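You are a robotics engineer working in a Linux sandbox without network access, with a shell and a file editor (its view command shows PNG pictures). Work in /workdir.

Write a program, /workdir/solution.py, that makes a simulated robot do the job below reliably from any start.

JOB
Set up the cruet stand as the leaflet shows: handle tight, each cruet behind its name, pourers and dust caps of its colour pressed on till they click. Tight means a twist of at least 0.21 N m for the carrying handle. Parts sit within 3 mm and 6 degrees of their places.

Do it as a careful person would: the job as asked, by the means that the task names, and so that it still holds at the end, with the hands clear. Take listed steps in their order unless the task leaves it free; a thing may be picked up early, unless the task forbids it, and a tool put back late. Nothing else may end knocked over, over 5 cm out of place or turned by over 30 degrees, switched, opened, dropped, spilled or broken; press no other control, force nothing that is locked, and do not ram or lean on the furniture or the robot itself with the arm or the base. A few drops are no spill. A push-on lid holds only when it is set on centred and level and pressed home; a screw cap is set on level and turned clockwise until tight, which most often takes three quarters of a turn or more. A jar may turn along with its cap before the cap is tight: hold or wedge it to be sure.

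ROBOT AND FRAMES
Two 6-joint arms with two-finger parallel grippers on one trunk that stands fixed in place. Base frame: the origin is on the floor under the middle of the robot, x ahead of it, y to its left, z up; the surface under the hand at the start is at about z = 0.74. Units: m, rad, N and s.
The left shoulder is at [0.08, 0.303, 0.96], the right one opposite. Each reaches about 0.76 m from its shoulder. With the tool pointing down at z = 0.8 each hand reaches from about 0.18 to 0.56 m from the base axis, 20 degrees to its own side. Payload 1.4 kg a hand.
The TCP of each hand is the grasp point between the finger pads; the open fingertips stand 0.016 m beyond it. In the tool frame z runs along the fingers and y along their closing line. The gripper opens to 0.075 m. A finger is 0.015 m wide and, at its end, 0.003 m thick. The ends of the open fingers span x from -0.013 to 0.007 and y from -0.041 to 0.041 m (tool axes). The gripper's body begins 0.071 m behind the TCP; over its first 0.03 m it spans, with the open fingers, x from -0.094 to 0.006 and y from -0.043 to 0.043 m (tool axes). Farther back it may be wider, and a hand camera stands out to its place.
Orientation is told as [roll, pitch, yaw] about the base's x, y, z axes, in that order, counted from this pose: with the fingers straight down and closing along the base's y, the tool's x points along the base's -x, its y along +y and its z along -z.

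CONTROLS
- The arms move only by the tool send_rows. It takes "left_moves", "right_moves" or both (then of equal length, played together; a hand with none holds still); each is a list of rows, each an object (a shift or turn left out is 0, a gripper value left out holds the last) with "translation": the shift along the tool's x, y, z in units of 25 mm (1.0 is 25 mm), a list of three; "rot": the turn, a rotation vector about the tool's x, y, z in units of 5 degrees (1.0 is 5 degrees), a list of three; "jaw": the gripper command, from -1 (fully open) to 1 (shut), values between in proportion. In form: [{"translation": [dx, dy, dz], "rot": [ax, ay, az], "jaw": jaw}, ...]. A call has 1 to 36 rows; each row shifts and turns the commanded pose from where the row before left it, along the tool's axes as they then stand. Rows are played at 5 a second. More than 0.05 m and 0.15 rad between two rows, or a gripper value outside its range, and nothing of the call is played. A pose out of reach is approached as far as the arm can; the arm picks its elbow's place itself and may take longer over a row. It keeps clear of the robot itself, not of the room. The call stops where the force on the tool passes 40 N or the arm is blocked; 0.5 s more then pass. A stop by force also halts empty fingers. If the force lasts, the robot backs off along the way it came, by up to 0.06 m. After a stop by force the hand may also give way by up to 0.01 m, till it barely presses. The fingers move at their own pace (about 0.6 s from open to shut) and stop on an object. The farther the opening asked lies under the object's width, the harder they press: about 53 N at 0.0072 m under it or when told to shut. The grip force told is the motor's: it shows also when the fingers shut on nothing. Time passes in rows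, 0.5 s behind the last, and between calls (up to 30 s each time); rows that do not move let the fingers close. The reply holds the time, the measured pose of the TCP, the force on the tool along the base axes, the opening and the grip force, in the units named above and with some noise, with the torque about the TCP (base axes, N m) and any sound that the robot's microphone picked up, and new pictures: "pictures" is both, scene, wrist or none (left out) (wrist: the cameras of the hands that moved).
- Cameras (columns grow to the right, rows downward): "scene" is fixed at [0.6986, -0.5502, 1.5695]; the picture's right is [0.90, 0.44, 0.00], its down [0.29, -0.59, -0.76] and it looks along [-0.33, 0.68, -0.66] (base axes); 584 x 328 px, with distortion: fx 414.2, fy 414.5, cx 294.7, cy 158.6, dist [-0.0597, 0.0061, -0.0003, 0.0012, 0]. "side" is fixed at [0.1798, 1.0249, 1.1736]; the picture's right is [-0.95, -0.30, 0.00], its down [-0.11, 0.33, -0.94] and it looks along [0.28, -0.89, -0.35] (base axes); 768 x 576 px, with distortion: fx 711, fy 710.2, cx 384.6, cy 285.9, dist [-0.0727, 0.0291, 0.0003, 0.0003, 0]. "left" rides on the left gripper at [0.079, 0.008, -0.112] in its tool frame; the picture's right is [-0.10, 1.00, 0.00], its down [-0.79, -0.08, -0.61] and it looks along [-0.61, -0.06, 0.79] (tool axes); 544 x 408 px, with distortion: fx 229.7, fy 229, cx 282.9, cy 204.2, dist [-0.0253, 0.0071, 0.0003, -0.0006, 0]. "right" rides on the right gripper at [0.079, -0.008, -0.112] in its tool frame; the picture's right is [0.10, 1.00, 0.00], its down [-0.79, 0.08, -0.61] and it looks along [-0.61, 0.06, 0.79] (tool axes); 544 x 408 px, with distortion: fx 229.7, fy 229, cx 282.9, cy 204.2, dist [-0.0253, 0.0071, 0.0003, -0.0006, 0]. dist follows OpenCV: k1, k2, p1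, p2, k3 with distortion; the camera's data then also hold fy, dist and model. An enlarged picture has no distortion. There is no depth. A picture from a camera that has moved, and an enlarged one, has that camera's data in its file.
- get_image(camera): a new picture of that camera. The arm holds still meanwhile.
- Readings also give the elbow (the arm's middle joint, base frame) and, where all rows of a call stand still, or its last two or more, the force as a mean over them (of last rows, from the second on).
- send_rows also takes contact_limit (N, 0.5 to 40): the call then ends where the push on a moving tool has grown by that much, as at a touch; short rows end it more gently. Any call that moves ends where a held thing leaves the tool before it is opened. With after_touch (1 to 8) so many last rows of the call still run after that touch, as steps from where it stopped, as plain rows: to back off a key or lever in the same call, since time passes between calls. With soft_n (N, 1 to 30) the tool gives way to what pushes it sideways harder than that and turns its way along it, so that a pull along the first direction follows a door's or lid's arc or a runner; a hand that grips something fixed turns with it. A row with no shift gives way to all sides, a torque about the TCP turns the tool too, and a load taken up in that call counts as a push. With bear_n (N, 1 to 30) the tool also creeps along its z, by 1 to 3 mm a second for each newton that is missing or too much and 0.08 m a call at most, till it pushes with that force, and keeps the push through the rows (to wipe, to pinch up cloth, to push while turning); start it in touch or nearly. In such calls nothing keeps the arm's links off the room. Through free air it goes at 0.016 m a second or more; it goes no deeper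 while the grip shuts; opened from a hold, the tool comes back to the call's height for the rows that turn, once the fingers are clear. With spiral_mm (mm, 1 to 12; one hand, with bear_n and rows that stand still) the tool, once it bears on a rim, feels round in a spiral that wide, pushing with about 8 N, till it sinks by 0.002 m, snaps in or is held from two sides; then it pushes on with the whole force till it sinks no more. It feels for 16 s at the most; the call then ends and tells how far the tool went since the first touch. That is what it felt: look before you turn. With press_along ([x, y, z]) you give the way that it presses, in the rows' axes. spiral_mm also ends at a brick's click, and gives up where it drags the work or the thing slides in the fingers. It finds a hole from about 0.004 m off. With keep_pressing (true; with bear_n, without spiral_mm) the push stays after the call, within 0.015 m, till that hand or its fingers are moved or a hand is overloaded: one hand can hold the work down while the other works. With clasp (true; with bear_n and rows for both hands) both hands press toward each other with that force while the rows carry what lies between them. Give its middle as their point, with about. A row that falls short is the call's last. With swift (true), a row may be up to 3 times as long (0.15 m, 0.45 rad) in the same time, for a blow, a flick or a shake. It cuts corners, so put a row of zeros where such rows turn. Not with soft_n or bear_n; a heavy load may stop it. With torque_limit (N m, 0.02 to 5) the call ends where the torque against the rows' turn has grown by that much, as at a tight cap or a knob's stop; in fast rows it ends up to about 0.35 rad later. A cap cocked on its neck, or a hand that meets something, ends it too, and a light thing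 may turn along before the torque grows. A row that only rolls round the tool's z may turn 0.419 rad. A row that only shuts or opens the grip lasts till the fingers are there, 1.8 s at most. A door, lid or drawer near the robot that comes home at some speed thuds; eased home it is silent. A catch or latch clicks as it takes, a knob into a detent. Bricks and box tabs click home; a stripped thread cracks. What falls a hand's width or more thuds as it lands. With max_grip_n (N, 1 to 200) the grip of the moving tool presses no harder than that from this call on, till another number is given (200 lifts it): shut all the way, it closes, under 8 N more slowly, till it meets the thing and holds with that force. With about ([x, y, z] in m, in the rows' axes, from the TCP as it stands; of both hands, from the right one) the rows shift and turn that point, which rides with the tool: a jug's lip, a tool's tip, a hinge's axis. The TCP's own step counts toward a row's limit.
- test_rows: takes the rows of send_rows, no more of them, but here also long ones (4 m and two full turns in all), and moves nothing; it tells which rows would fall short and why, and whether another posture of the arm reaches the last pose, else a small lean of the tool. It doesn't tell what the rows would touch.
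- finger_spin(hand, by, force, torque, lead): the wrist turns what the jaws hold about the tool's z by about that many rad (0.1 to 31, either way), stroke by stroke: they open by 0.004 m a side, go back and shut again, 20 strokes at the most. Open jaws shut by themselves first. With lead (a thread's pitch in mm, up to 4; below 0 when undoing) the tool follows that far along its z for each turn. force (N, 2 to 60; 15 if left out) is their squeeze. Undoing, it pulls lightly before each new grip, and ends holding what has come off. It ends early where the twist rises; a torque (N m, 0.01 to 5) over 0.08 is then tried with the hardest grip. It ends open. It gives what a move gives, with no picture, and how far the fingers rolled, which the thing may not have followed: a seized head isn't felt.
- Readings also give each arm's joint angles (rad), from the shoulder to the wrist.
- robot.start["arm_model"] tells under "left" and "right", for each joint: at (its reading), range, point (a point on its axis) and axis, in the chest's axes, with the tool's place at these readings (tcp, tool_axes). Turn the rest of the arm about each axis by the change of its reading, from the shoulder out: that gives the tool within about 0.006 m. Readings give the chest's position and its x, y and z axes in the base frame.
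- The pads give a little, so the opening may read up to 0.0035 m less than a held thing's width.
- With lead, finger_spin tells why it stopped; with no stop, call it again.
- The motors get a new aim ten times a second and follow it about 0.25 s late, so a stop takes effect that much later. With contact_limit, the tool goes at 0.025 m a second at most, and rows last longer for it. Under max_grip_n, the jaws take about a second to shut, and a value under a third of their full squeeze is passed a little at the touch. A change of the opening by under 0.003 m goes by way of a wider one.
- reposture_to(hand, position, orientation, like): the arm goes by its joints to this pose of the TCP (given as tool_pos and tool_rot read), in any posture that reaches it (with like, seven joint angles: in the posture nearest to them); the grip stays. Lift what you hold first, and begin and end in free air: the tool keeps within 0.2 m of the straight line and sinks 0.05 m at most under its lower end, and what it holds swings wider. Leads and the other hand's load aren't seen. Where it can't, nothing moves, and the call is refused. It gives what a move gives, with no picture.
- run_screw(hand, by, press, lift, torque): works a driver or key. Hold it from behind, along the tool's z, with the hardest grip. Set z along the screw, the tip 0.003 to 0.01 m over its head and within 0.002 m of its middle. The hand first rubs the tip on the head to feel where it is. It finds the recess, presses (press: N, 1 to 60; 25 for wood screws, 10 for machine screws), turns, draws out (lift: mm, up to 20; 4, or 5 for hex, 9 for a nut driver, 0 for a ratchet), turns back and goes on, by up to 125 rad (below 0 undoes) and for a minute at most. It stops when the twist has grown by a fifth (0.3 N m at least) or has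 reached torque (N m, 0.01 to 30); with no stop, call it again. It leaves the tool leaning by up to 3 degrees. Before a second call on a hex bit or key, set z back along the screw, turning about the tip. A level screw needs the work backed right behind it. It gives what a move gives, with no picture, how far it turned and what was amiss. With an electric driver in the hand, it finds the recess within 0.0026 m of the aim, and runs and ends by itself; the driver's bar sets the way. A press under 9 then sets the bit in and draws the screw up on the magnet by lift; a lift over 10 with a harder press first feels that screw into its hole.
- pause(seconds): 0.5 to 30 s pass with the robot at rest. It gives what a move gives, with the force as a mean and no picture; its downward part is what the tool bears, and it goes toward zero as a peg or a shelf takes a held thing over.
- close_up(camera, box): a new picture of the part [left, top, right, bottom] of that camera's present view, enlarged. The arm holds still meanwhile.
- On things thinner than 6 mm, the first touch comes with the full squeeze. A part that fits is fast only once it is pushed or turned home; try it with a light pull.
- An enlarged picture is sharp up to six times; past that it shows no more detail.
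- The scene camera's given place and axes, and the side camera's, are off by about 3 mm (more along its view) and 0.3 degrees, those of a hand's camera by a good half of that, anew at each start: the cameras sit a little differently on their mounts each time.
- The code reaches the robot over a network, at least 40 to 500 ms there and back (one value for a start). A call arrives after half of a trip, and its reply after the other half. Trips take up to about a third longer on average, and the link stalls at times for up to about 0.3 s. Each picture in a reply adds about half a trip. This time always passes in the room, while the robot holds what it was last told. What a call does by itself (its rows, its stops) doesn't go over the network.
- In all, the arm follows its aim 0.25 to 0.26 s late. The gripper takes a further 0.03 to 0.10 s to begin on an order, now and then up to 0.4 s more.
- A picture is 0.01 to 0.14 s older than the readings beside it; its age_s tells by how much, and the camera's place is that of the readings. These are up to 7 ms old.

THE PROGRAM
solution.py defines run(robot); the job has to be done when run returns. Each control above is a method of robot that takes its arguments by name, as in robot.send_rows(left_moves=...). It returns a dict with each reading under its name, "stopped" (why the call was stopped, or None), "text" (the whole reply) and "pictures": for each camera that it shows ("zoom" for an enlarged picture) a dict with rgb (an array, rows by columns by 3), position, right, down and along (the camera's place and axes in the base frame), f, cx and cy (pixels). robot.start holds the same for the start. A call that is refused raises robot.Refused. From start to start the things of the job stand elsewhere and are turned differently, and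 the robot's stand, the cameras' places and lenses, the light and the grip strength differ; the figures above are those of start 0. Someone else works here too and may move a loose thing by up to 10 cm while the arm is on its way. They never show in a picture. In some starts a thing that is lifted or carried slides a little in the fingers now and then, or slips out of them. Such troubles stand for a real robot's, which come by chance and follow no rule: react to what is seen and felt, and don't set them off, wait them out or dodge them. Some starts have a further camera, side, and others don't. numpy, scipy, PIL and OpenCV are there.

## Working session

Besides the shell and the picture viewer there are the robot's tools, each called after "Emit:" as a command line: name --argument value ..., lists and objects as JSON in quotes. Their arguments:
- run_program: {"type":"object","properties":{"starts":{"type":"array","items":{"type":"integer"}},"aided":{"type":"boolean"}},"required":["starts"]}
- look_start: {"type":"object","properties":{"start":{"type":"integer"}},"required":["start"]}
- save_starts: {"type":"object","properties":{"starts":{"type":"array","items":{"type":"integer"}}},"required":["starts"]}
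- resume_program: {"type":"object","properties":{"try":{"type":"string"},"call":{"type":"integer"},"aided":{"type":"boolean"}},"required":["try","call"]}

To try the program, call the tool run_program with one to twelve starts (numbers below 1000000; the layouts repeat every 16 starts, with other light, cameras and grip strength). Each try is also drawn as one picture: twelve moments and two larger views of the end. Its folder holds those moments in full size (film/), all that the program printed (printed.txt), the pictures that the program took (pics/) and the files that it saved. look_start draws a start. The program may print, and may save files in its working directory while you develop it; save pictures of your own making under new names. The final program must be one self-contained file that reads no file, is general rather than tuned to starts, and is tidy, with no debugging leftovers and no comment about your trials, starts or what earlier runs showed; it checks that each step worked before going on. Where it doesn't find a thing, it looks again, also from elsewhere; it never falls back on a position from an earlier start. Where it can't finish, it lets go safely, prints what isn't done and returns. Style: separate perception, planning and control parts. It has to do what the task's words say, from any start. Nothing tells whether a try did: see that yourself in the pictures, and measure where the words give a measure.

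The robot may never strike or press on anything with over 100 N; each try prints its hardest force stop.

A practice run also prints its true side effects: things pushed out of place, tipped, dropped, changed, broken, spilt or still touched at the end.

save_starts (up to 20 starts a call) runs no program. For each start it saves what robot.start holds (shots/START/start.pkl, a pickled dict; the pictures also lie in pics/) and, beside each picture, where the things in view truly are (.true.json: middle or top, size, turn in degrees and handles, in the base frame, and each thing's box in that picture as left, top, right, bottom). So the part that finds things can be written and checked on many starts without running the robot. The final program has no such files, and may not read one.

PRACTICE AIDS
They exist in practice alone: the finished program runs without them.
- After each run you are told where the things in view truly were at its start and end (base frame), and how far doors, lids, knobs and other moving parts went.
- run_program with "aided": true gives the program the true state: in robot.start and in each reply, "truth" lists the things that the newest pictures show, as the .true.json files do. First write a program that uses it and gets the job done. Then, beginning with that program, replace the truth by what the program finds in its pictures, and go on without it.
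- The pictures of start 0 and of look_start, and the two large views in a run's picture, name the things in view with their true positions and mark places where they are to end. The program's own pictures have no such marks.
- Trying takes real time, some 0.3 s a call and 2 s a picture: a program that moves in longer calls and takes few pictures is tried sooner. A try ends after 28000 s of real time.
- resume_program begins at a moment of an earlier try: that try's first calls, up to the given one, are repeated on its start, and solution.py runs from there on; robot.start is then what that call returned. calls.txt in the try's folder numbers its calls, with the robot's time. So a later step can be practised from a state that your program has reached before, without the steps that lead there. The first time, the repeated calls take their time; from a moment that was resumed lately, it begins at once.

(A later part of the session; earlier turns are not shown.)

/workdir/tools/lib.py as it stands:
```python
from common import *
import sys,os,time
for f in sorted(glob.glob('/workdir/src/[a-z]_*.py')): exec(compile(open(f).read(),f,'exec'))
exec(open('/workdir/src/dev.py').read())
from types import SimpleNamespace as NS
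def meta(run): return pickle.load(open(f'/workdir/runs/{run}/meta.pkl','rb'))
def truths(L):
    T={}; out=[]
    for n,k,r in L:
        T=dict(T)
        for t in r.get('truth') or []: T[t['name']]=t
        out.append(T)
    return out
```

```bash
cd /workdir; cat src/d_parts.py src/i_hand.py src/k_job.py src/m_run.py
```

```text
# ======================================================================================
# Perception: the parts, the things around them and the gripper (sizes in mm)
# ======================================================================================

TABLE_Z = 0.74
BASE_HEIGHT, WELL_X, WELL_FLOOR, POST_SHOULDER, STUD_TOP = 24, 47, 16, 70, 94.3
GUARD_HEIGHT, HANDLE_LENGTH, CRUET_HEIGHT, PLUG_LENGTH, SPOUT_TOP, RACK_HEIGHT = 12, 120, 128, 16, 46, 28
LEAFLET_LEAN = 28 * DEG


def base_shape():
    """Origin: on the table under the post. The names lie toward -y, the green one toward -x."""
    shape = Shape().block(87.82, 44.9, 1.1, 24, 'marble', 'marble side', 0.3, y=-9.1)
    for sign, colour in ((-1, 'green'), (1, 'red')):
        shape.patch(*sorted((sign * 16.15, sign * 77.95)), -47.98, -30.16, 24.7, colour)
        shape.bore(sign * WELL_X, 0, 23.07, WELL_FLOOR, 24, 'marble side', 0.15)
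        shape.lathe([(0, WELL_FLOOR, 'marble', 0), (23.07, WELL_FLOOR)], sign * WELL_X)
    shape.lathe([(7.8, 24, 'brass', 1), (7.8, POST_SHOULDER, 'brass', 0.5), (0, POST_SHOULDER)])
    shape.block(5, 5, POST_SHOULDER, 80.3, 'brass', 'brass', 0.5)
    shape.lathe([(3.8, 80.3, 'brass', 0.5), (3.8, 92.8, 'brass', 0.5), (2.9, STUD_TOP, 'brass', 0.5), (0, STUD_TOP)])
    return shape.solid_box(88, 45, 0, 25, y=-9.1).solid_rods((8, 25, 81), (4, 81, 95))


def guard_shape():
    shape = Shape().block(77, 28.95, 0, GUARD_HEIGHT, 'walnut', 'walnut side')
    for x in (-WELL_X, WELL_X):
        shape.bore(x, 0, 23.35, 0, GUARD_HEIGHT, 'walnut side')
    return shape.square_bore(5.6, 0, GUARD_HEIGHT, 'walnut side', 0.3).solid_box(77, 29, 0, GUARD_HEIGHT)


def handle_shape():
    shape = Shape().lathe([
        (0, 0, 'brass', 0), (8.9, 0, 'brass', 1), (8.9, 18, 'brass', 1), (4.45, 24, 'brass', 1), (4.45, 86, 'walnut', 0.3),
        (8.3, 86, 'walnut', 0.3), (14.75, 91.6, 'walnut', 0.4), (14.75, 115.3, 'walnut', 0.4),
        (10.4, HANDLE_LENGTH, 'walnut', 0.4), (0, HANDLE_LENGTH)])
    return shape.solid_rods((9, 0, 22), (4.5, 22, 87), (15, 87, HANDLE_LENGTH))


def cruet_shape(colour):
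    glass = colour + ' glass'
    shape = Shape().lathe([
        (0, 0, glass, 0), (20.5, 0, glass, 0.3), (22, 2, glass, 0.3), (22, 19, colour, 1), (22.2, 19, colour, 1),
        (22.2, 49, glass, 1), (22, 49, glass, 0.6), (22, 84.5, glass, 0.6), (12.5, 104.7, glass, 1),
        (12.5, CRUET_HEIGHT, glass, 1), (0, CRUET_HEIGHT)])
    return shape.solid_rods((22, 0, 89), (18, 89, 99), (12.5, 99, CRUET_HEIGHT))


def pourer_shape(colour):
    """Origin: under the collar."""
    shape = Shape().lathe([
        (0, -PLUG_LENGTH, 'rubber', 0), (7, -PLUG_LENGTH, 'rubber', 0.7), (8.75, -13, 'rubber', 0.7), (8.75, 0, colour, 0),
        (13.85, 0, colour, 1), (13.85, 10.6, colour, 1), (12.6, 11.9, colour, 1), (5.1, 11.9, 'steel', 0.5),
        (3.45, 31.5, 'steel', 0.7), (3.45, 44.1, 'steel', 0.7), (2.2, SPOUT_TOP, 'steel', 0.5), (0, SPOUT_TOP)])
    return shape.solid_rods((9, -PLUG_LENGTH, 0), (14, 0, 12), (4.5, 12, SPOUT_TOP))


def cap_shape(colour):
    shape = Shape().lathe([
        (0, 0, colour, 0), (7.46, 0, colour, 1), (7.46, 13.45, colour, 1), (7.18, 13.45, colour, 1),
        (7.18, 18.8, colour, 1), (5.05, 22, colour, 1), (0, 22)])
    return shape.solid_rods((7.5, 0, 22))


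def rack_shape():
    return Shape().block(83, 28, 0, RACK_HEIGHT, 'beech', 'beech side').solid_box(83, 28, 0, RACK_HEIGHT)


def leaflet_shape():
    """Origin: the middle of its lower edge. It leans back toward +y, on a strut and a foot."""
    lean = rot_x(-LEAFLET_LEAN)
    shape = Shape().face((-210, 0, 0), (420, 0, 0), lean[:, 2] * 299, 'paper')
    shape.outline([lean @ (x, 0, z) for x, z in ((-210, 0), (210, 0), (210, 299), (-210, 299))], 1)
    shape.face((-210, 2, 0), (420, 0, 0), (0, 190, 0), 'marble side')
    shape.face((-210, 150, 0), (420, 0, 0), lean[:, 2] * 200 - (0, 148, 0), 'marble side')
    return shape.solid_box(212, 9, 0, 302, y=6, rotation=lean).solid_box(212, 55, 0, 130, y=135)


def trunk_shape():
    """The robot's beam, mast and shoulders, in the base frame."""
    shape = Shape().block(160, 420, 700, 860, 'gripper', 'gripper').solid_box(163, 432, 700, 885)
    shape.solid_box(100, 400, 885, 920, x=35).solid_rods((50, 900, 1300), x=30)
    for y in (-300, 300):
        shape.solid_rods((60, 900, 1030), x=60, y=y)
    return shape


@lru_cache(maxsize=None)
def gripper_shape(opening):
    """What the hand's camera sees of the gripper, in the tool frame, for an opening in mm."""
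    shape = Shape()
    # height, extent in x, inner and outer face; then the trust in the edges up to the next level
    levels = [(15.1, -6.4, 5.6, 0.1, 2.9, 1), (-12.2, -27.1, 5.8, 0.1, 7.6, 0.3),
              (-54.7, -63, 8.5, 4, 22.7, 0), (-68, -108, 8.5, 4, 24, 0)]
    for sign in (-1, 1):
        rings = [[(x, sign * (opening / 2 + y), z) for x, y in ((x1, y0), (x1, y1), (x0, y1), (x0, y0))]
                 for z, x0, x1, y0, y1, _ in levels]
        shape.outline(rings[0], 1)
        for lower, upper, level in zip(rings, rings[1:], levels):
            shape.hull(lower + upper, 'gripper')
            shape.lines += [(np.array(a) * MM, np.array(b) * MM, level[-1]) for a, b in zip(lower, upper)]
    shape.hull([(x, y, z) for x in (-92, 8) for y in (-64, 64) for z in (-64, -100)], 'gripper')
    return shape.solid_box(60, 64, -100, 16, x=-50)


@lru_cache(maxsize=None)
def gripper_spheres(opening):
    """Spheres (x, y, z, radius in m; tool frame) that fill the gripper and its camera."""
    spheres = []
    for z in (15, 10, 4, -3, -11, -19, -28, -37, -46, -57, -69):
        back = np.interp(z, (-47, -39, -27, -12, 15), (-106, -64, -44, -27, -7))
        thickness = np.interp(z, (-55, -12, 15), (23, 7, 2))
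        for x in np.linspace(back, 5, 2 + int((5 - back) / 13)):
            spheres += [(x, sign * (opening / 2 + y), z, 1) for sign in (-1, 1) for y in (1, thickness)]
    spheres += [(x, y, -81, 13) for x in (-80, -61, -42, -23, -4) for y in (-33, -11, 11, 33)]
    spheres += [(-44, 0, z, 34) for z in (-110, -135, -160, -190)] + [(-87, 0, -102, 18)]
    spheres += [(x, 0, -125, 9) for x in (5, 20, 35, 50, 65)] + [(86, y, -122, 18) for y in (-8, 8)]
    return np.array(spheres) * MM


class Kind:
    """A sort of thing.

    key: its most telling surface and that surface's height; symmetry: the turn that leaves it the same (0: any);
    grip: its width between the fingers, how far down it they may reach and how far it may slide in them;
    offsets: places along it to grip;
    lift: the rise that frees it from its rest; play: how far it may shift and turn unnoticed;
    facing: the range of its yaw; in_rack: its height when it stands in the rack; on_side: the height and slope of its axis when it lies."""

    def __init__(self, shape, key, symmetry=0.0, grip=(0, 0, 0), offsets=(0,), lift=20, weight=0.0, play=(0.15, 0.15),
                 facing=None, in_rack=None, on_side=None):
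        self.shape, self.symmetry, self.weight, self.play = shape, symmetry, weight, play
        self.key, self.mark, self.facing = SURFACE[key[0]], UP * key[1] * MM, facing or (0, symmetry)
        self.width, self.floor, self.slack = np.array(grip) * MM
        self.offsets, self.lift = np.array(offsets) * MM, lift * MM
        self.rests = {}
        if in_rack is not None:
            self.rests['in the rack'] = self.resting(in_rack, 0)
        if shape.low[2] > -10 * MM:
            self.rests['standing'] = self.resting(0, 0)
        if on_side is not None:
            self.rests['lying'] = self.resting(on_side[0], (90 - on_side[1]) * DEG)

    def resting(self, height, lean):
        middle = rot_y(lean) @ self.shape.middle
        return pose_of((-middle[0], -middle[1], TABLE_Z + height * MM), rot_y(lean))


KINDS = {
    'base': Kind(base_shape(), ('marble', 24), 2 * np.pi, play=((0.1, 0.1, 0), (0, 0, 0.1))),
    'rack': Kind(rack_shape(), ('beech', RACK_HEIGHT), np.pi),
    'guard': Kind(guard_shape(), ('walnut', GUARD_HEIGHT), np.pi, grip=(58, 2.5, 5), offsets=(0, 22, -22, 45, -45),
                  weight=0.5, play=(0.2, (0.3, 0.3, 1.5))),
    'handle': Kind(handle_shape(), ('brass', 55), grip=(30, 95, 9), lift=35, weight=0.7, in_rack=6, on_side=(8.9, 3.7)),
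}
for hue in ('green', 'red'):
    KINDS[hue + ' cruet'] = Kind(cruet_shape(hue), (hue + ' glass', 70), grip=(25, 107, 8), weight=1.2, play=(0.4, 0.7), on_side=(22, 0))
    KINDS[hue + ' pourer'] = Kind(pourer_shape(hue), (hue, 8), grip=(27.6, 2, 5), lift=28, weight=0.1, in_rack=28.2, on_side=(13.9, 0))
    KINDS[hue + ' cap'] = Kind(cap_shape(hue), (hue, 11), grip=(15, 4, 7), on_side=(7.5, 0))
KINDS['leaflet'] = KINDS['other leaflet'] = Kind(leaflet_shape(), ('paper', 130), 2 * np.pi, facing=(-165 * DEG, -15 * DEG))


# ======================================================================================
# Control: one arm. Its joints are springs with friction, so each aim is the wanted angle
# plus a lead for the friction plus the twist that gives the wanted force.
# ======================================================================================

STIFFNESS = np.array([80, 80, 80, 10, 10, 10.0])
FRICTION_LEAD = np.array([3.5, 11, 6, 5, 3, 4]) * 1e-3
LEAST_STEP = np.array([0.6, 0.4, 0.6, 2, 2, 3]) * 1e-3
AIM_SLACK = np.array([0.1, 0.1, 0.1, -0.02, -0.02, -0.02])
MAX_ROWS = 36


def row_between(start, end):
    step = inverse(start) @ end
    return {'translation': (step[:3, 3] / 0.025).tolist(), 'rot': (vector_of(step[:3, :3]) / (5 * DEG)).tolist()}


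class Setback(Exception):
    """A step went wrong in a way that another try may put right."""


class Slip(Setback):
    """The part is no longer held well enough to go on with."""


class Eye:
    """A fixed camera."""

    def __init__(self, robot, belief, name):
        self.robot, self.name, self.lens = robot, name, View(robot.start['pictures'][name])
        self.camera = Frame(belief, None, self.lens.pose, spread(3.5, 0.3))

    def call(self, control, **arguments):
        try:
            return getattr(self.robot, control)(**arguments)
        except self.robot.Refused as refusal:
            raise Setback('%s was refused: %s' % (control, refusal))

    def picture(self, points=None, margin=8):
        """A new view, enlarged round the points if there are any."""
        if points is None:
            reply = self.call('get_image', camera=self.name)
        else:
            self.lens.pose = self.camera.pose
            pixels = self.lens.project(points)
            low = np.clip(pixels.min(axis=0) - margin, 0, self.lens.size - 60)
            high = np.clip(pixels.max(axis=0) + margin, low + 60, self.lens.size)
            reply = self.call('close_up', camera=self.name, box=[int(v) for v in (*low, *high)])
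        view = View(reply['pictures'][self.name if points is None else 'zoom'], self.lens.cast)
        self.take_in_picture(reply, view)
        view.pose = self.camera.pose
        return view

    def take_in_picture(self, reply, view):
        pass


class Hand(Eye):
    """An arm with its gripper and its camera."""

    def __init__(self, robot, belief, name):
        super().__init__(robot, belief, name)
        self.root_as_read = pose_of((0.06, 0.3 if name == 'left' else -0.3, 0.96))
        self.root = Frame(belief, None, self.root_as_read, spread(10, (0.4, 0.4, 0.01)))
        as_read = self.pose_in(robot.start)
        self.joints = Joints(belief, self.root, arm_angles(inverse(self.root_as_read) @ as_read))
        self.tool = Frame(belief, self.joints, np.eye(4), spread((1, 1, 2.5), 0.05))
        self.mount_as_read = inverse(as_read) @ self.lens.pose
        self.camera.attach(self.tool, self.mount_as_read, spread(1.7, 0.2))
        self.aim, self.bias, self.friction = self.joints.reading, np.zeros(6), FRICTION_LEAD
        self.heading, self.load, self.other, self.sounds = np.zeros(6), None, None, ''
        self.take_in(robot.start)

    def pose_in(self, reply):
        rotation = Rotation.from_euler('xyz', reply[self.name + '_tool_rot']).as_matrix() @ TOOL_DOWN
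        return pose_of(reply[self.name + '_tool_pos'], rotation)

    def read(self, as_read):
        self.joints.read(arm_angles(inverse(self.root_as_read) @ as_read))

    def take_in(self, reply):
        self.read(self.pose_in(reply))
        self.opening = reply[self.name + '_gripper_width']
        self.tool.shape = gripper_shape(round(self.opening / MM, 1))

    def angles_for(self, poses):
        """What the joints read when the tool truly stands at these poses."""
        return arm_angles(inverse(self.root.pose) @ poses @ inverse(self.tool.local)) - self.joints.offset

    def posture(self, poses):
        """The angles at which the joints truly stand then."""
        return arm_angles(inverse(self.root_as_read) @ poses)

    def margin(self, poses):
        return np.minimum(joint_margin(self.angles_for(poses)), joint_margin(self.posture(poses)))

    def jacobian(self, q, point):
        axes = np.kron(np.eye(2), self.root.pose[:3, :3])
        return axes @ arm_jacobian(q + self.joints.offset, carry(inverse(self.root.pose), point))

    def send(self, aims, jaw=None, **limits):
        """Plays the rows that take the joints' aim through these values."""
        waypoints = [self.aim]
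        for aim in np.clip(np.reshape(aims, (-1, 6)), JOINT_LOW - AIM_SLACK, JOINT_HIGH + AIM_SLACK):
            step = step_between(arm_chain(waypoints[-1])[0], arm_chain(aim)[0])
            count = int(max(norm(step[:3]) / 0.042, norm(step[3:]) / 0.13)) + 1
            waypoints += list(np.linspace(waypoints[-1], aim, count + 1)[1:])
        waypoints += [self.aim] * (len(waypoints) == 1)
        rows = [row_between(arm_chain(start)[0], arm_chain(end)[0]) for start, end in zip(waypoints, waypoints[1:])]
        if jaw is not None:
            rows[0]['jaw'] = float(np.clip(1 - 2 * jaw / MAX_OPENING, -1, 1))
        for first in range(0, len(rows), MAX_ROWS):
            self.reply = self.call('send_rows', **{self.name + '_moves': rows[first:first + MAX_ROWS]}, **limits)
            self.aim = waypoints[min(first + MAX_ROWS, len(rows))]
            self.take_in(self.reply)
            self.sounds += str(self.reply.get('heard', ''))
            if self.reply['stopped']:
                self.aim = self.joints.reading
                if self.load is None and 'left the tool' in self.reply['stopped']:
                    return
                raise Setback(self.reply['stopped'])
            if 'out of reach' in self.reply['text']:
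                self.aim = self.joints.reading + self.bias + self.heading * self.friction
                raise Setback('the %s arm fell short' % self.name)

    def drive(self, path, pushes=None, at=None, **options):
        """Moves the joints along a path; pushes are the forces and torques to exert at a point meanwhile."""
        aims, before = [], self.joints.reading
        wrenches = np.zeros((len(path), 6)) if pushes is None else np.broadcast_to(pushes, (len(path), 6))
        for q, wrench in zip(path, wrenches):
            self.heading = np.clip(self.heading + (q - before) / LEAST_STEP, -1, 1)
            torque = self.jacobian(q, self.tool.position if at is None else at).T @ wrench
            if self.load is not None:
                tcp = (self.root.pose @ arm_chain(q + self.joints.offset)[0])[:3, 3]
                torque = torque + self.jacobian(q, tcp)[2] * self.load.kind.weight
            aims.append(q + self.bias + self.heading * self.friction + torque / STIFFNESS)
            before = q
        self.send(aims, **options)
        miss = path[-1] - self.joints.reading
        if pushes is None:
            learnt = np.clip(miss, -0.012, 0.012)
            self.bias = np.clip(self.bias + 0.5 * learnt, -0.05, 0.05)
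            self.friction = np.clip(self.friction + 0.15 * self.heading * learnt, 0.4 * FRICTION_LEAD, 2 * FRICTION_LEAD)
        return miss

    def move(self, target, step=0.03, **options):
        return self.drive(self.angles_for(straight(self, self.tool.pose, target, step)), **options)

    def grip(self, opening):
        self.send([], opening)

    def grips(self, part):
        return abs(self.opening - part.kind.width + 0.0015) < 0.003

    def twist(self, axis):
        """The torque about an upright axis that resists a clockwise turn."""
        force, moment = (np.array(self.reply[self.name + key]) for key in ('_force', '_moment'))
        return (moment + np.cross(self.tool.position - axis, force))[2]

    def error(self, target, point):
        """Shift of a point (tool frame) and turn that would bring the tool to the target."""
        return np.r_[carry(target, point) - carry(self.tool.pose, point), step_between(self.tool.pose, target)[3:]]

    def nudge(self, target, point, wrist=True, rows=1, **options):
        """A small move toward the target; the wrist, whose joints jerk most, can be left at rest."""
        q, error = self.joints.reading, self.error(target, point)
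        count = 6 if wrist else 3
        change = np.linalg.solve(self.jacobian(q, carry(self.tool.pose, point))[:count, :count], error[:count])
        if not wrist:
            self.heading[3:] = 0
        self.drive(q + np.outer(np.arange(1, rows + 1) / rows, np.pad(change, (0, 6 - count))), **options)

    def settle(self, target, point, sideways, height, turn=1.0 * DEG, tries=8):
        """Brings a point of the tool within these bounds of its place; tells whether it got there."""
        for tried in range(tries + 1):
            error = self.error(target, point)
            turned = norm(error[3:]) > turn
            if norm(error[:2]) < sideways and abs(error[2]) < height and not turned:
                return True
            if tried < tries:
                self.nudge(target, point, wrist=turned, rows=1 + int(norm(error[:3]) / 0.008))
        return False

    def relax(self):
        """Stops pushing on whatever the hand touches."""
        self.heading = np.zeros(6)
        self.drive([self.joints.reading] * 2, np.zeros(6))

    def press(self, point, force, sway=0.0):
        """Pushes down at a point, swaying round once and a half if asked to."""
        angles = np.arange(12) * np.pi / 4 if sway else []
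        pushes = [(sway * np.cos(a), sway * np.sin(a), -force, 0, 0, 0) for a in angles] + [(0, 0, -force, 0, 0, 0)] * 2
        self.heading = np.zeros(6)
        self.drive([self.joints.reading] * len(pushes), pushes, point)

    def wiggle(self, point, force, angle):
        """Pushes down at a point while turning to and fro about the upright through it."""
        turns = angle * np.array([0.5, 1, 0.5, 0, -0.5, -1, -0.5, 0] * 2)
        path = self.angles_for(np.array([turned_about(point, turn, self.tool.pose) for turn in turns]))
        self.drive(path, (0, 0, -force, 0, 0, 0), point)

    def take_in_picture(self, reply, view):
        self.sounds += str(reply.get('heard', ''))
        self.read(view.pose @ inverse(self.mount_as_read))


# ======================================================================================
# The job: getting about and looking round
# ======================================================================================

# Places high over the near edge of the table to look from: reach, turn toward the middle, tilt.
STATIONS = [(0.24, 0.3, 0.25), (0.3, 0.7, 0.15), (0.3, -0.2, 0.4), (0.2, 0.0, 0.2)]


class Scout:
    def __init__(self, world):
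        self.world, self.rng, self.surveyed = world, np.random.default_rng(0), False

    def room(self, hand):
        return Room(hand, self.world.others(hand.load), hand.opening, hand.load, [hand.other.tool.pose])

    def travel(self, hand, goal):
        route = None if goal is None else plan_route(self.room(hand), hand.tool.pose, goal, self.rng)
        if route is None:
            raise Setback('the %s hand has no free way' % hand.name)
        for corner in route:
            hand.move(corner)

    def try_travel(self, hand, goal):
        """A journey that is worth making but that the job can do without."""
        route = None if goal is None else plan_route(self.room(hand), hand.tool.pose, goal, self.rng)
        for corner in route if route is not None and span(hand, hand.tool.pose, goal) > 0.01 else ():
            hand.move(corner)

    def make_way(self, hand, working_poses):
        self.try_travel(hand, plan_retreat(hand, working_poses))

    def go_to_stations(self, station):
        reach, inward, tilt = station
        for hand in self.world.hands:
            azimuth = -np.sign(hand.root.position[1]) * inward
            if hand.load is None:
                self.try_travel(hand, pose_of(hand.root.position + rot_z(azimuth) @ (reach, 0, 0.06), tool_rotation(azimuth, tilt)))

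    def find_base(self):
        """Finds the base in whichever camera shows it best; gives the views, placed relative to it."""
        world, base = self.world, self.world.base
        for station in STATIONS:
            self.go_to_stations(station)
            views = [world.wide_view(eye) for eye in world.eyes]
            found = {view: search([Evidence(view, [])], base.kind, base.kind.rests['standing'])[0] for view in views}
            for view in sorted(views, key=lambda view: -found[view][0]):
                if found[view][0] > GOOD_SCORE and base.lost:
                    base.put(None, found[view][1], spread((30, 30, 0.1), (0.05, 0.05, 5)))
                    base.lost = world.fit(view, view.eye.camera, [base]).get(base, 0) < GOOD_FIT
            if not base.lost:
                break
        else:
            raise Setback('the base is nowhere to be seen')
        views = [view for view in views if found[view][0] > GOOD_SCORE and world.sees(view.eye, base) or view.eye not in world.hands]
        return {view: inverse(base.pose) @ view.eye.camera.pose for view in views}

    def survey(self):
        """Finds everything on the table, and meanwhile learns from the base how each arm truly stands."""
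        world, base = self.world, self.world.base
        for hand in world.hands:
            fingers = carry(hand.tool.pose, [[0, y, z] for y in (-0.05, 0.05) for z in (-0.03, 0.02)])
            world.fit(world.enlarged_view(hand, hand.tool, fingers), hand.camera, [hand.tool])
        views = self.find_base()

        def find(names):
            for view, on_base in views.items():
                view.pose = base.pose @ on_base
            for name in names:
                world.find(world.parts[name], list(views))

        find(['leaflet', 'other leaflet'])
        for hand in world.hands:
            self.make_way(hand.other, [pose_of(base.position + UP * 0.22, tool_rotation(0, 0))])
            tried, measured = [hand.camera.position], sum(view.eye is hand for view in views)
            while measured < 3 and len(tried) < 6:
                self.try_travel(hand, plan_view(hand, base, world.others(), tried, lowest=0.94))
                tried.append(hand.camera.position)
                if world.sees(hand, base):
                    views[world.wide_view(hand)] = inverse(base.pose) @ hand.camera.pose
                    measured += 1
        find(['leaflet', 'other leaflet', 'rack', *ORDER])
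        self.surveyed = True
        self.look_round(fresh=False)

    def notice_moves(self, eyes):
        """Looks whether the loose things are still in their places; tells whether any is not."""
        world = self.world
        views = [world.wide_view(eye) for eye in eyes]
        moved = [part for part in world.others() if part.parent is None and 'leaflet' not in part.name and world.has_moved(part, views)]
        for part in moved:
            part.lost = True
        return bool(moved)

    def look_round(self, fresh=True):
        """Searches for all that is lost: from where the cameras are, then from one station after another."""
        world = self.world
        lost = lambda: [part for part in world.parts.values() if part.lost and 'leaflet' not in part.name]
        if fresh:
            self.notice_moves(world.eyes)
        for station in [None, *STATIONS]:
            if lost():
                if station is not None:
                    self.go_to_stations(station)
                views = [world.wide_view(eye) for eye in world.eyes]
                for part in lost():
                    world.find_again(part, views)


def run(robot):
    job = Job(World(robot))
    for _ in range(ROUNDS):
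        try:
            if not job.surveyed:
                job.survey()
            job.assemble()
            if not job.inspect():
                break
        except Setback as setback:
            print('Setback: %s.' % setback)
    undone = [part.name for part, seat in job.world.seats.items() if not seat.holds(part)]
    print('Not done: %s.' % ', '.join(undone) if undone else 'The cruet stand is set up.')
```

```bash
cd /workdir; sed -n 288,312p src/h_plan.py; cat src/dev.py src/full.py; cat src/b_arm.py; cd tools; cat calls.py show.py; python calls.py 014_start47 250 282 | cut -c1-220
```

```text
def plan_view(hand, part, things, seen_from=(), lowest=TABLE_Z):
    """A tool pose near the present one that shows the part well, from a side not used yet; or None."""
    target = carry(part.pose, part.shape.middle)
    poses, lines, distances = view_poses(hand, target, max(0.17, 2.3 * part.shape.radius) * 1.25 ** np.arange(7))
    costs = 1.5 * np.log(distances) + 2 * sameness(lines, target, seen_from) + np.where(poses[:, 2, 3] > lowest, 0, np.inf)
    marks = carry(part.pose, part.shape.skin[::max(1, len(part.shape.skin) // 12)]) + UP * 0.002
    room = Room(hand, things, hand.opening, other_at=[hand.other.tool.pose])
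    return best_view(room, poses, costs, marks, [thing for thing in things if thing is not part])


def plan_lookout(hand, seat, things, working_poses):
    """A tool pose out of the other arm's way, from which to watch the seat across that hand's line of sight."""
    room = Room(hand, things, hand.opening, other_at=[hand.other.tool.pose, *working_poses])
    poses, lines, distances = view_poses(hand, seat.mouth, np.arange(0.3, 0.85, 0.05))
    gaps = room.arm_gap(arm_balls(hand, poses))
    costs = 1.5 * np.log(distances) + 3 * np.maximum(1 - gaps / 0.1, 0) ** 2 + np.where(poses[:, 2, 3] > 0.93, 0, np.inf)
    costs += 3 * sameness(lines, seat.mouth, [hand.other.camera.position])
    marks = seat.mouth + np.array([[x, y, z] for x in (-1, 1) for y in (-1, 1) for z in (-1, 2)]) * 0.008
    return best_view(room, poses, costs, marks, [thing for thing in things if thing not in (seat.host, hand.other.load)])


def plan_retreat(hand, working_poses):
    """Where the hand is to wait while the other goes through these poses: where it is, if that leaves room."""


# ---------------------------------------------------------------- development harness
import pickle, time, os, sys, traceback
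np.set_printoptions(precision=2,suppress=True,linewidth=220)
class Rec:
    def __init__(s,robot): s.r=robot; s.log=[('start',{},robot.start)]; s.last=robot.start; s.Refused=robot.Refused; s.start=robot.start; s.truth={}; s.note(robot.start)
    def note(s,r):
        for t in r.get('truth') or []: s.truth[t['name']]=t
    def __getattr__(s,n):
        def f(**k):
            t0=time.time(); r=getattr(s.r,n)(**k); r['real']=(t0,time.time()); s.log.append((n,k,r)); s.note(r)
            if 'left_tool_pos' in r: s.last=r
            return r
        return f
    def dump(s): pickle.dump(s.log,open('log.pkl','wb')); pickle.dump(META,open('meta.pkl','wb'))
DBG=None
def dbg(*a):
    if DBG: print(f'[{len(RB.log)-1}]',*a,file=DBG,flush=True)
def harness(main):
    def run(robot):
        global DBG,RB
        RB=Rec(robot); DBG=open('dbg.txt','w'); os.makedirs('fit',exist_ok=True)
        try: main(RB)
        finally: RB.dump()
    return run
def overlay(view,sets):
    im=view.rgb.astype(np.uint8).copy()
    for e in sets:
        for p,m,s in zip(e.outline.pixels,e.misfit,e.score):
            cv2.circle(im,(int(p[0]*16),int(p[1]*16)),14,(0,255,255) if abs(m)<1.5 and s>.1 else (255,0,255),-1,cv2.LINE_AA,4)
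    return im
def save_fit(view,tag=''):
    if DBG: cv2.imwrite(f'fit/{len(RB.log)-1:04d}{tag}.jpg',overlay(view,getattr(view,'edge_sets',[]))[:,:,::-1])
TRUE_NAMES={'base':'marble base','rack':'peg block','leaflet':'leaflet','other leaflet':'leaflet','guard':'walnut guard','handle':'carrying handle','green cruet':'oil cruet','red cruet':'vinegar cruet','green pourer':'green pourer','red pourer':'red pourer','green cap':'green dust cap','red cap':'red dust cap'}
def truth_pose(T,n):
    t=T.get(TRUE_NAMES[n])
    if t is None: return None
    x,y,z=t['centre']; R=rot_z(t['yaw']*DEG)
    if n=='base': return pose_of([x,y,.74],R)@pose_of([0,.0091,0])
    if n=='leaflet': return pose_of([x,y,.74],R)@pose_of([0,-.0965,0])
    return pose_of([x,y,z-KINDS[n].shape.middle[2]],R)
def spy():
    fit0=World.fit
    nm=lambda b:getattr(b,'name','fingers')
    def fit(self,view,camera,bodies,*a,**k):
        pre=[inverse(camera.pose)@b.pose for b in bodies]; c0=camera.pose
        q=fit0(self,view,camera,bodies,*a,**k)
        eye=[e.name for e in self.eyes if e.camera is camera][0]
        dbg('   fit',eye,' '.join(f'{nm(b)} {q.get(b,-1):.2f} {np.round(c0[:3,:3]@step_between(p,inverse(camera.pose)@b.pose)[:3]*1000,1)}' for b,p in zip(bodies,pre)))
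        save_fit(view)
        META[len(RB.log)-1]=dict(camera=camera.pose,bodies=[nm(b) for b in bodies],poses={n:p.pose for n,p in self.parts.items() if not p.lost},tools={h.name:(h.tool.pose,h.opening) for h in self.hands},q=[q.get(b,-1) for b in bodies])
        return q
    World.fit=fit
    def wrap_(cls,name,before=None,after=None):
        f0=getattr(cls,name)
        def f(self,*a,**k):
            if before: dbg(name,before(self,*a,**k))
            r=f0(self,*a,**k)
            if after: dbg(name+' ->',after(self,r,*a,**k))
            return r
        setattr(cls,name,f)
    def where(part):
        tp=truth_pose(RB.truth,part.name)
        return f"{part.name} {'LOST' if part.lost else ''} {np.round(part.position,3)} lean {lean_of(part.pose)/DEG:.0f}"+('' if tp is None else f" err {np.round((carry(part.pose,part.shape.middle)-carry(tp,part.shape.middle))*1000,1)}")
    def state(part,seat): return f"{part.name} off {np.round(seat.offset(part)*1000,1)} turn {np.round(step_between(part.pose,seat.target(part,0))[3:]/DEG,1)} fast {part.fast} TRUE {true_offset(part,seat)}"
    wrap_(World,'find',after=lambda s,r,p,v:where(p))
    wrap_(World,'find_again',after=lambda s,r,p,v:where(p))
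    wrap_(World,'choose',before=lambda s,p,riv,e:f"{p.name} {[x.name for x in e]} {[(np.round(x[:3,3],3).tolist(),round(lean_of(x)/DEG)) for x,_ in riv]}")
    wrap_(Scout,'notice_moves',after=lambda s,r,e:[p.name for p in s.world.parts.values() if p.lost])
    wrap_(Job,'mount',before=lambda s,p:'===== '+p.name,after=lambda s,r,p:RB.dump() or '')
    wrap_(Job,'pick',before=lambda s,p,h,g,o:f"{p.name} {h.name} tilt {np.pi-lean_of(g):.2f}",after=lambda s,r,p,h,g,o:f"w {h.opening}")
    for n in ('bring_over','enter','bed','click','screw','insert','confirm_entry'): wrap_(Job,n,after=lambda s,r,h,p,seat,*a:state(p,seat)+' '+h.sounds)
    wrap_(Hand,'press',after=lambda s,r,pt,f,sway=0:f"{f} {sway} F {s.reply[s.name+'_force']} {s.sounds} "+(state(s.load,WORLD.seats[s.load]) if s.load else ''))
    wrap_(Hand,'wiggle',after=lambda s,r,pt,f,a:f"{f} "+(state(s.load,WORLD.seats[s.load]) if s.load else ''))
    wrap_(Job,'turn',after=lambda s,r,h,p,a,f,**k:f"{a/DEG:.0f} stop {r} twist {h.twist(p.position):.2f} F {h.reply[h.name+'_force']} h {WORLD.seats[p].height(p)*1000:.1f} "+str([(t['centre'],t['yaw']) for t in (RB.truth.get(n) for n in ('carrying handle','marble base')) if t]))
    rec0=Job.recover
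    def rec(s,p,put_back):
        if s.worker is not None: dbg('recover',put_back)
        return rec0(s,p,put_back)
    Job.recover=rec
    wrap_(Job,'set_down',before=lambda s,h,p,pose:pose[:3,3])
    wrap_(Job,'inspect',after=lambda s,r:[p.name for p in r])
    init0=World.__init__
    def init(self,robot):
        global WORLD; WORLD=self; init0(self,robot)
    World.__init__=init
    i0=Setback.__init__
    def si(self,*a): i0(self,*a); dbg('SETBACK',*a)
    Setback.__init__=si
META={}
def true_offset(part,seat):
    T=RB.truth; t=T.get(TRUE_NAMES[part.name]); h=seat.host
    if t is None or TRUE_NAMES[h.name] not in T: return None
    hp=truth_pose(T,h.name)
    if h.name!='base': hp=pose_of(np.array(T[TRUE_NAMES[h.name]]['centre'])-h.pose[:3,:3]@h.shape.middle,h.pose[:3,:3])
    return np.round((np.array(t['centre'])-carry(hp@seat.local,part.shape.middle))*1000,1).tolist(),t['tilt'],t['yaw']
final_run=run
def main(rb):
    spy(); final_run(rb)
run=harness(main)


# ======================================================================================
# Arm kinematics, in the frame of the arm's root; both arms share these angles:
# azimuth, shoulder, elbow, wrist pitch, wrist yaw, roll
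# ======================================================================================

TOOL_DOWN = np.diag([-1.0, 1.0, -1.0])
SHOULDER_OUT, UPPER_ARM, FOREARM, WRIST_DROP = 0.02, 0.264, np.array([0.245, 0, 0.06]), 0.074
WRIST_TO_TCP = np.array([0.044, 0, 0.1663])
JOINT_LOW = np.array([-1.9, -1.0, 0.5, -1.536, -1.45, -2.059])
JOINT_HIGH = np.array([1.9, 2.0, 2.8, 1.536, 1.45, 2.059])


def tool_rotation(azimuth, tilt):
    """Fingers tilted from straight down toward the azimuth, closing level and across it."""
    return rot_z(azimuth) @ rot_y(-tilt) @ TOOL_DOWN


def arm_chain(q):
    """The tool's pose, and a point on and the direction of each joint's axis."""
    plane = rot_z(q[0])
    shoulder = plane[:, 0] * SHOULDER_OUT
    elbow = shoulder + plane @ rot_y(q[1])[:, 2] * UPPER_ARM
    forearm_end = elbow + plane @ rot_y(q[1] + q[2] - np.pi / 2) @ FOREARM
    link = plane @ rot_y(q[1] + q[2] + q[3] - np.pi)
    wrist = forearm_end - link[:, 2] * WRIST_DROP
    rotation = link @ rot_x(q[4]) @ rot_z(q[5]) @ TOOL_DOWN
    points = np.array([np.zeros(3), shoulder, elbow, forearm_end, wrist, wrist])
    axes = np.array([UP, plane[:, 1], plane[:, 1], plane[:, 1], link[:, 0], -rotation[:, 2]])
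    return pose_of(wrist + rotation @ WRIST_TO_TCP, rotation), points, axes


def arm_jacobian(q, point):
    """Velocity of a point that rides with the tool, and the tool's turn, for each joint (6 x 6)."""
    _, points, axes = arm_chain(q)
    return np.c_[np.cross(axes, point - points), axes].T


def arm_angles(poses):
    """Joint angles (elbow up) for tool poses; out of reach, the elbow's falls below its range."""
    x, y, z = np.moveaxis(poses[..., :3, 3] - poses[..., :3, :3] @ WRIST_TO_TCP, -1, 0)
    azimuth = np.arctan2(y, x)
    c, s = np.cos(azimuth)[..., None], np.sin(azimuth)[..., None]
    row_x, row_y, row_z = np.moveaxis(poses[..., :3, :3] @ TOOL_DOWN, -2, 0)
    ahead, aside = c * row_x + s * row_y, c * row_y - s * row_x
    pitch = np.arctan2(ahead[..., 2], row_z[..., 2])
    out = np.hypot(x, y) - SHOULDER_OUT + WRIST_DROP * np.sin(pitch)
    up = z + WRIST_DROP * np.cos(pitch)
    forearm = norm(FOREARM)
    cosine = (out ** 2 + up ** 2 - UPPER_ARM ** 2 - forearm ** 2) / (2 * UPPER_ARM * forearm)
    bend = np.arccos(np.clip(cosine, -1, 1))
    shoulder = np.arctan2(out, up) - np.arctan2(forearm * np.sin(bend), UPPER_ARM + forearm * np.cos(bend))
    elbow = bend + np.arctan2(FOREARM[2], FOREARM[0])
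    return np.stack([azimuth, shoulder, elbow, pitch + np.pi - shoulder - elbow,
                     -np.arcsin(np.clip(aside[..., 2], -1, 1)), np.arctan2(aside[..., 0], aside[..., 1])], axis=-1)


def joint_margin(q):
    return np.minimum(q - JOINT_LOW, JOINT_HIGH - q).min(axis=-1)
from lib import *
run,a,b=sys.argv[1],int(sys.argv[2]),int(sys.argv[3])
L=pickle.load(open(f'/workdir/runs/{run}/log.pkl','rb'))
names=sys.argv[4:]
T=truths(L)
for i in range(a,b+1):
    n,k,r=L[i]
    h='left' if 'left_moves' in k or k.get('camera')=='left' else 'right'
    s=f'{i} {n} {k.get("camera",h)} '
    if h+'_moves' in k:
        rows=k[h+'_moves']; s+=f"rows {len(rows)} jaw {rows[0].get('jaw','')} t {r['time_s']} pos {r[h+'_tool_pos']} F {r[h+'_force']} w {r[h+'_gripper_width']} g {r[h+'_finger_force']} {r['stopped'] or ''} {r.get('heard','')}"
    for nm in names:
        t=T[i].get(TRUE_NAMES[nm]); s+=f" | {t['centre']} {t['yaw']} {t['tilt']}"
    print(s)
from lib import *
run=sys.argv[1]; L=pickle.load(open(f'/workdir/runs/{run}/log.pkl','rb')); M=meta(run); ims=[]
for i in map(int,sys.argv[2:]):
    p=L[i][2]['pictures']; k=list(p)[0]; f=f'/workdir/runs/{run}/fit/{i:04d}.jpg'
    im=cv2.imread(f) if os.path.exists(f) else np.ascontiguousarray(p[k]['rgb'][:,:,2::-1])
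    im=cv2.resize(im,(544,int(im.shape[0]*544/im.shape[1])))[:420]; im=np.pad(im,((0,420-im.shape[0]),(0,0),(0,0)))
    cv2.putText(im,f"{i} {L[i][1].get('camera')}",(5,20),0,.7,(0,255,255),2); ims.append(im)
while len(ims)%3: ims.append(ims[0]*0)
cv2.imwrite('/workdir/v/a.jpg',np.vstack([np.hstack(ims[i:i+3]) for i in range(0,len(ims),3)]))
250 send_rows left rows 16 jaw  t 475.1 pos [0.2521, 0.3964, 0.9971] F [-2.2, -1.4, -1.9] w 0.0703 g 0.0  
251 send_rows right rows 1 jaw -0.14666666666666672 t 476.6 pos [0.498, 0.0463, 0.9697] F [1.3, 1.6, 0.2] w 0.0425 g 0.0  
252 send_rows right rows 2 jaw  t 477.9 pos [0.4985, 0.0453, 1.0016] F [5.2, 3.5, 1.3] w 0.0425 g 0.2  
253 send_rows right rows 9 jaw  t 480.5 pos [0.4851, 0.2215, 0.943] F [-3.9, -7.0, 0.3] w 0.0425 g 0.0  
254 get_image right 
255 send_rows right rows 2 jaw  t 482.8 pos [0.4828, 0.2226, 0.891] F [-2.2, -3.6, 2.1] w 0.0425 g 0.0  
256 close_up right 
257 send_rows right rows 3 jaw  t 484.8 pos [0.4959, 0.2305, 0.867] F [-2.6, -3.6, 0.7] w 0.0425 g 0.1  
258 send_rows right rows 2 jaw  t 486.1 pos [0.5018, 0.2305, 0.8671] F [-0.7, -1.3, 1.6] w 0.0425 g 0.0  
259 send_rows right rows 1 jaw  t 487.1 pos [0.5013, 0.2311, 0.8692] F [-1.3, -2.7, -0.9] w 0.0425 g 0.1  
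260 send_rows right rows 1 jaw  t 488.1 pos [0.5002, 0.2323, 0.8697] F [-0.3, -0.4, 0.0] w 0.0425 g 0.1  
261 close_up right 
262 send_rows right rows 2 jaw  t 489.9 pos [0.5058, 0.2386, 0.8635] F [-5.7, -7.8, 0.4] w 0.0425 g 0.1  
263 send_rows right rows 1 jaw  t 490.9 pos [0.511, 0.2366, 0.8613] F [-1.5, -2.9, 0.4] w 0.0425 g 0.0  
264 send_rows right rows 1 jaw 1.0 t 492.1 pos [0.5118, 0.2369, 0.8618] F [-4.7, -4.8, 0.5] w 0.0244 g 51.8  
265 send_rows right rows 6 jaw  t 494.1 pos [0.5131, 0.2374, 0.883] F [0.2, -1.2, -2.6] w 0.0244 g 51.8  
266 close_up right 
267 send_rows right rows 11 jaw  t 498.5 pos [0.4748, 0.1504, 0.9802] F [-1.9, -2.6, -0.6] w 0.0 g 36.9 stopped in row 8 (right hand): the held thing left the tool; the commanded pose is now the measured one 
268 send_rows right rows 2 jaw  t 499.7 pos [0.4763, 0.1504, 0.9806] F [-1.6, -1.9, 0.5] w 0.0 g 37.0  
269 send_rows right rows 1 jaw 0.013333333333333197 t 500.9 pos [0.4763, 0.1504, 0.9806] F [-2.7, -2.5, 0.1] w 0.037 g 0.0  
270 send_rows right rows 6 jaw  t 502.9 pos [0.462, 0.1312, 1.0158] F [2.8, 2.0, 0.2] w 0.037 g 0.1  
271 get_image scene 
272 get_image side 
273 get_image left 
274 get_image right 
275 get_image scene 
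276 get_image side 
277 get_image left 
278 get_image right 
279 close_up left 
280 close_up scene 
281 get_image scene 
282 get_image side 
```

```bash
cd /workdir/tools; python calls.py 014_start47 262 272 'green cruet' | cut -c1-260; grep -n '^\[26[0-9]\]\|^\[27[0-9]\]\|^\[280' ../runs/014_start47/dbg.txt | cut -c1-220; python show.py 014_start47 256 261 266 271 274 279; echo; python calls.py 014_start36 70 80 handle | cut -c1-260
```

```text
262 send_rows right rows 2 jaw  t 489.9 pos [0.5058, 0.2386, 0.8635] F [-5.7, -7.8, 0.4] w 0.0425 g 0.1   | [0.512, 0.241, 0.804] -61.0 0
263 send_rows right rows 1 jaw  t 490.9 pos [0.511, 0.2366, 0.8613] F [-1.5, -2.9, 0.4] w 0.0425 g 0.0   | [0.512, 0.241, 0.804] -61.0 0
264 send_rows right rows 1 jaw 1.0 t 492.1 pos [0.5118, 0.2369, 0.8618] F [-4.7, -4.8, 0.5] w 0.0244 g 51.8   | [0.512, 0.241, 0.804] -61.0 0
265 send_rows right rows 6 jaw  t 494.1 pos [0.5131, 0.2374, 0.883] F [0.2, -1.2, -2.6] w 0.0244 g 51.8   | [0.513, 0.242, 0.824] -61.0 0
266 close_up right  | [0.513, 0.242, 0.824] -61.0 0
267 send_rows right rows 11 jaw  t 498.5 pos [0.4748, 0.1504, 0.9802] F [-1.9, -2.6, -0.6] w 0.0 g 36.9 stopped in row 8 (right hand): the held thing left the tool; the commanded pose is now the measured one  | [0.61, 0.212, 0.762] 50.0 90
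268 send_rows right rows 2 jaw  t 499.7 pos [0.4763, 0.1504, 0.9806] F [-1.6, -1.9, 0.5] w 0.0 g 37.0   | [0.612, 0.215, 0.762] 47.0 90
269 send_rows right rows 1 jaw 0.013333333333333197 t 500.9 pos [0.4763, 0.1504, 0.9806] F [-2.7, -2.5, 0.1] w 0.037 g 0.0   | [0.612, 0.215, 0.762] 47.0 90
270 send_rows right rows 6 jaw  t 502.9 pos [0.462, 0.1312, 1.0158] F [2.8, 2.0, 0.2] w 0.037 g 0.1   | [0.612, 0.215, 0.762] 47.0 90
271 get_image scene  | [0.612, 0.215, 0.762] 47.0 90
272 get_image side  | [0.612, 0.215, 0.762] 47.0 90
110:[261]    fit right green cruet 0.90 [0.4 0.1 1.7]
111:[266]    fit right green cruet 0.93 [-0.7 -0.5 -1.6]
112:[266] pick -> w 0.0244
113:[267] SETBACK stopped in row 8 (right hand): the held thing left the tool; the commanded pose is now the measured one
114:[267] recover False
115:[274] notice_moves -> ['green cruet']
116:[278] choose green cruet ['left', 'scene'] [([0.566, 0.262, 0.762], 90), ([0.566, 0.262, 0.762], 90), ([0.627, 0.197, 0.762], 90), ([0.659, 0.174, 0.762], 90), ([0.659, 0.174, 0.762], 90), ([0.598, 0.238, 0.762], 90)
117:[280]    fit left green cruet 0.90 [-1.6  2.6  0.7]
118:[280]    fit scene green cruet 0.91 [ 0.9  0.4 -1.5]
119:[280]    fit left green cruet 0.90 [-1.6  2.6  0.7]
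120:[280]    fit scene green cruet 0.91 [ 0.9  0.4 -1.5]
121:[280]    fit left green cruet 0.70 [-8.  19.7 -3.2]
122:[280]    fit scene green cruet 0.57 [-4.6  1.3  1. ]
123:[280]    fit left green cruet 0.51 [-20.3  28.   -7.9]
124:[280]    fit scene green cruet 0.44 [-13.8   2.8   2. ]
125:[280]    fit left green cruet 0.51 [-20.3  28.   -7.9]
126:[280]    fit scene green cruet 0.44 [-13.8   2.8   2. ]
127:[280]    fit left green cruet 0.52 [-21.   18.8  -6.1]
128:[280]    fit scene green cruet 0.47 [-6.3 -0.5 -0.6]
129:[280] find_again -> green cruet  [0.57 0.26 0.76] lean 91 err [ 0.8  5.2 -1.5]
130:[280] SETBACK the green cruet cannot be reached

70 close_up right  | [0.42, -0.293, 0.806] -109.0 0
71 send_rows right rows 3 jaw  t 136.0 pos [0.4126, -0.2938, 0.8706] F [-0.3, 1.0, 0.4] w 0.0484 g 0.1   | [0.42, -0.293, 0.806] -109.0 0
72 close_up right  | [0.42, -0.293, 0.806] -109.0 0
73 send_rows right rows 2 jaw  t 138.1 pos [0.4155, -0.2943, 0.8554] F [0.0, 1.2, 0.8] w 0.0484 g 0.0   | [0.42, -0.293, 0.806] -109.0 0
74 send_rows right rows 1 jaw 1.0 t 139.5 pos [0.4152, -0.294, 0.8536] F [-1.1, 0.6, 0.9] w 0.0289 g 59.7   | [0.42, -0.293, 0.806] -109.0 0
75 send_rows right rows 8 jaw  t 141.9 pos [0.4151, -0.2939, 0.8889] F [-0.3, -0.2, -2.9] w 0.0289 g 60.2   | [0.42, -0.293, 0.841] -109.0 0
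76 close_up right  | [0.42, -0.293, 0.841] -109.0 0
77 send_rows right rows 22 jaw  t 145.3 pos [0.3797, -0.1976, 0.9291] F [0.1, 0.1, 0.5] w 0.0 g 46.0 stopped in row 8 (right hand): the held thing left the tool; the commanded pose is now the measured one thud | [0.265, -0.308, 0.753] 6.0 86
78 send_rows right rows 2 jaw  t 146.6 pos [0.3789, -0.1976, 0.9289] F [-1.6, -0.6, -0.4] w 0.0 g 46.3   | [0.243, -0.313, 0.753] -161.0 86
79 send_rows right rows 1 jaw -0.11999999999999988 t 147.9 pos [0.3789, -0.1978, 0.9289] F [0.1, 0.1, -0.3] w 0.0417 g 0.0   | [0.243, -0.313, 0.753] -161.0 86
80 send_rows right rows 6 jaw  t 150.1 pos [0.3694, -0.2044, 0.9731] F [0.5, 0.6, -2.0] w 0.0417 g 0.0   | [0.243, -0.313, 0.753] -161.0 86
```

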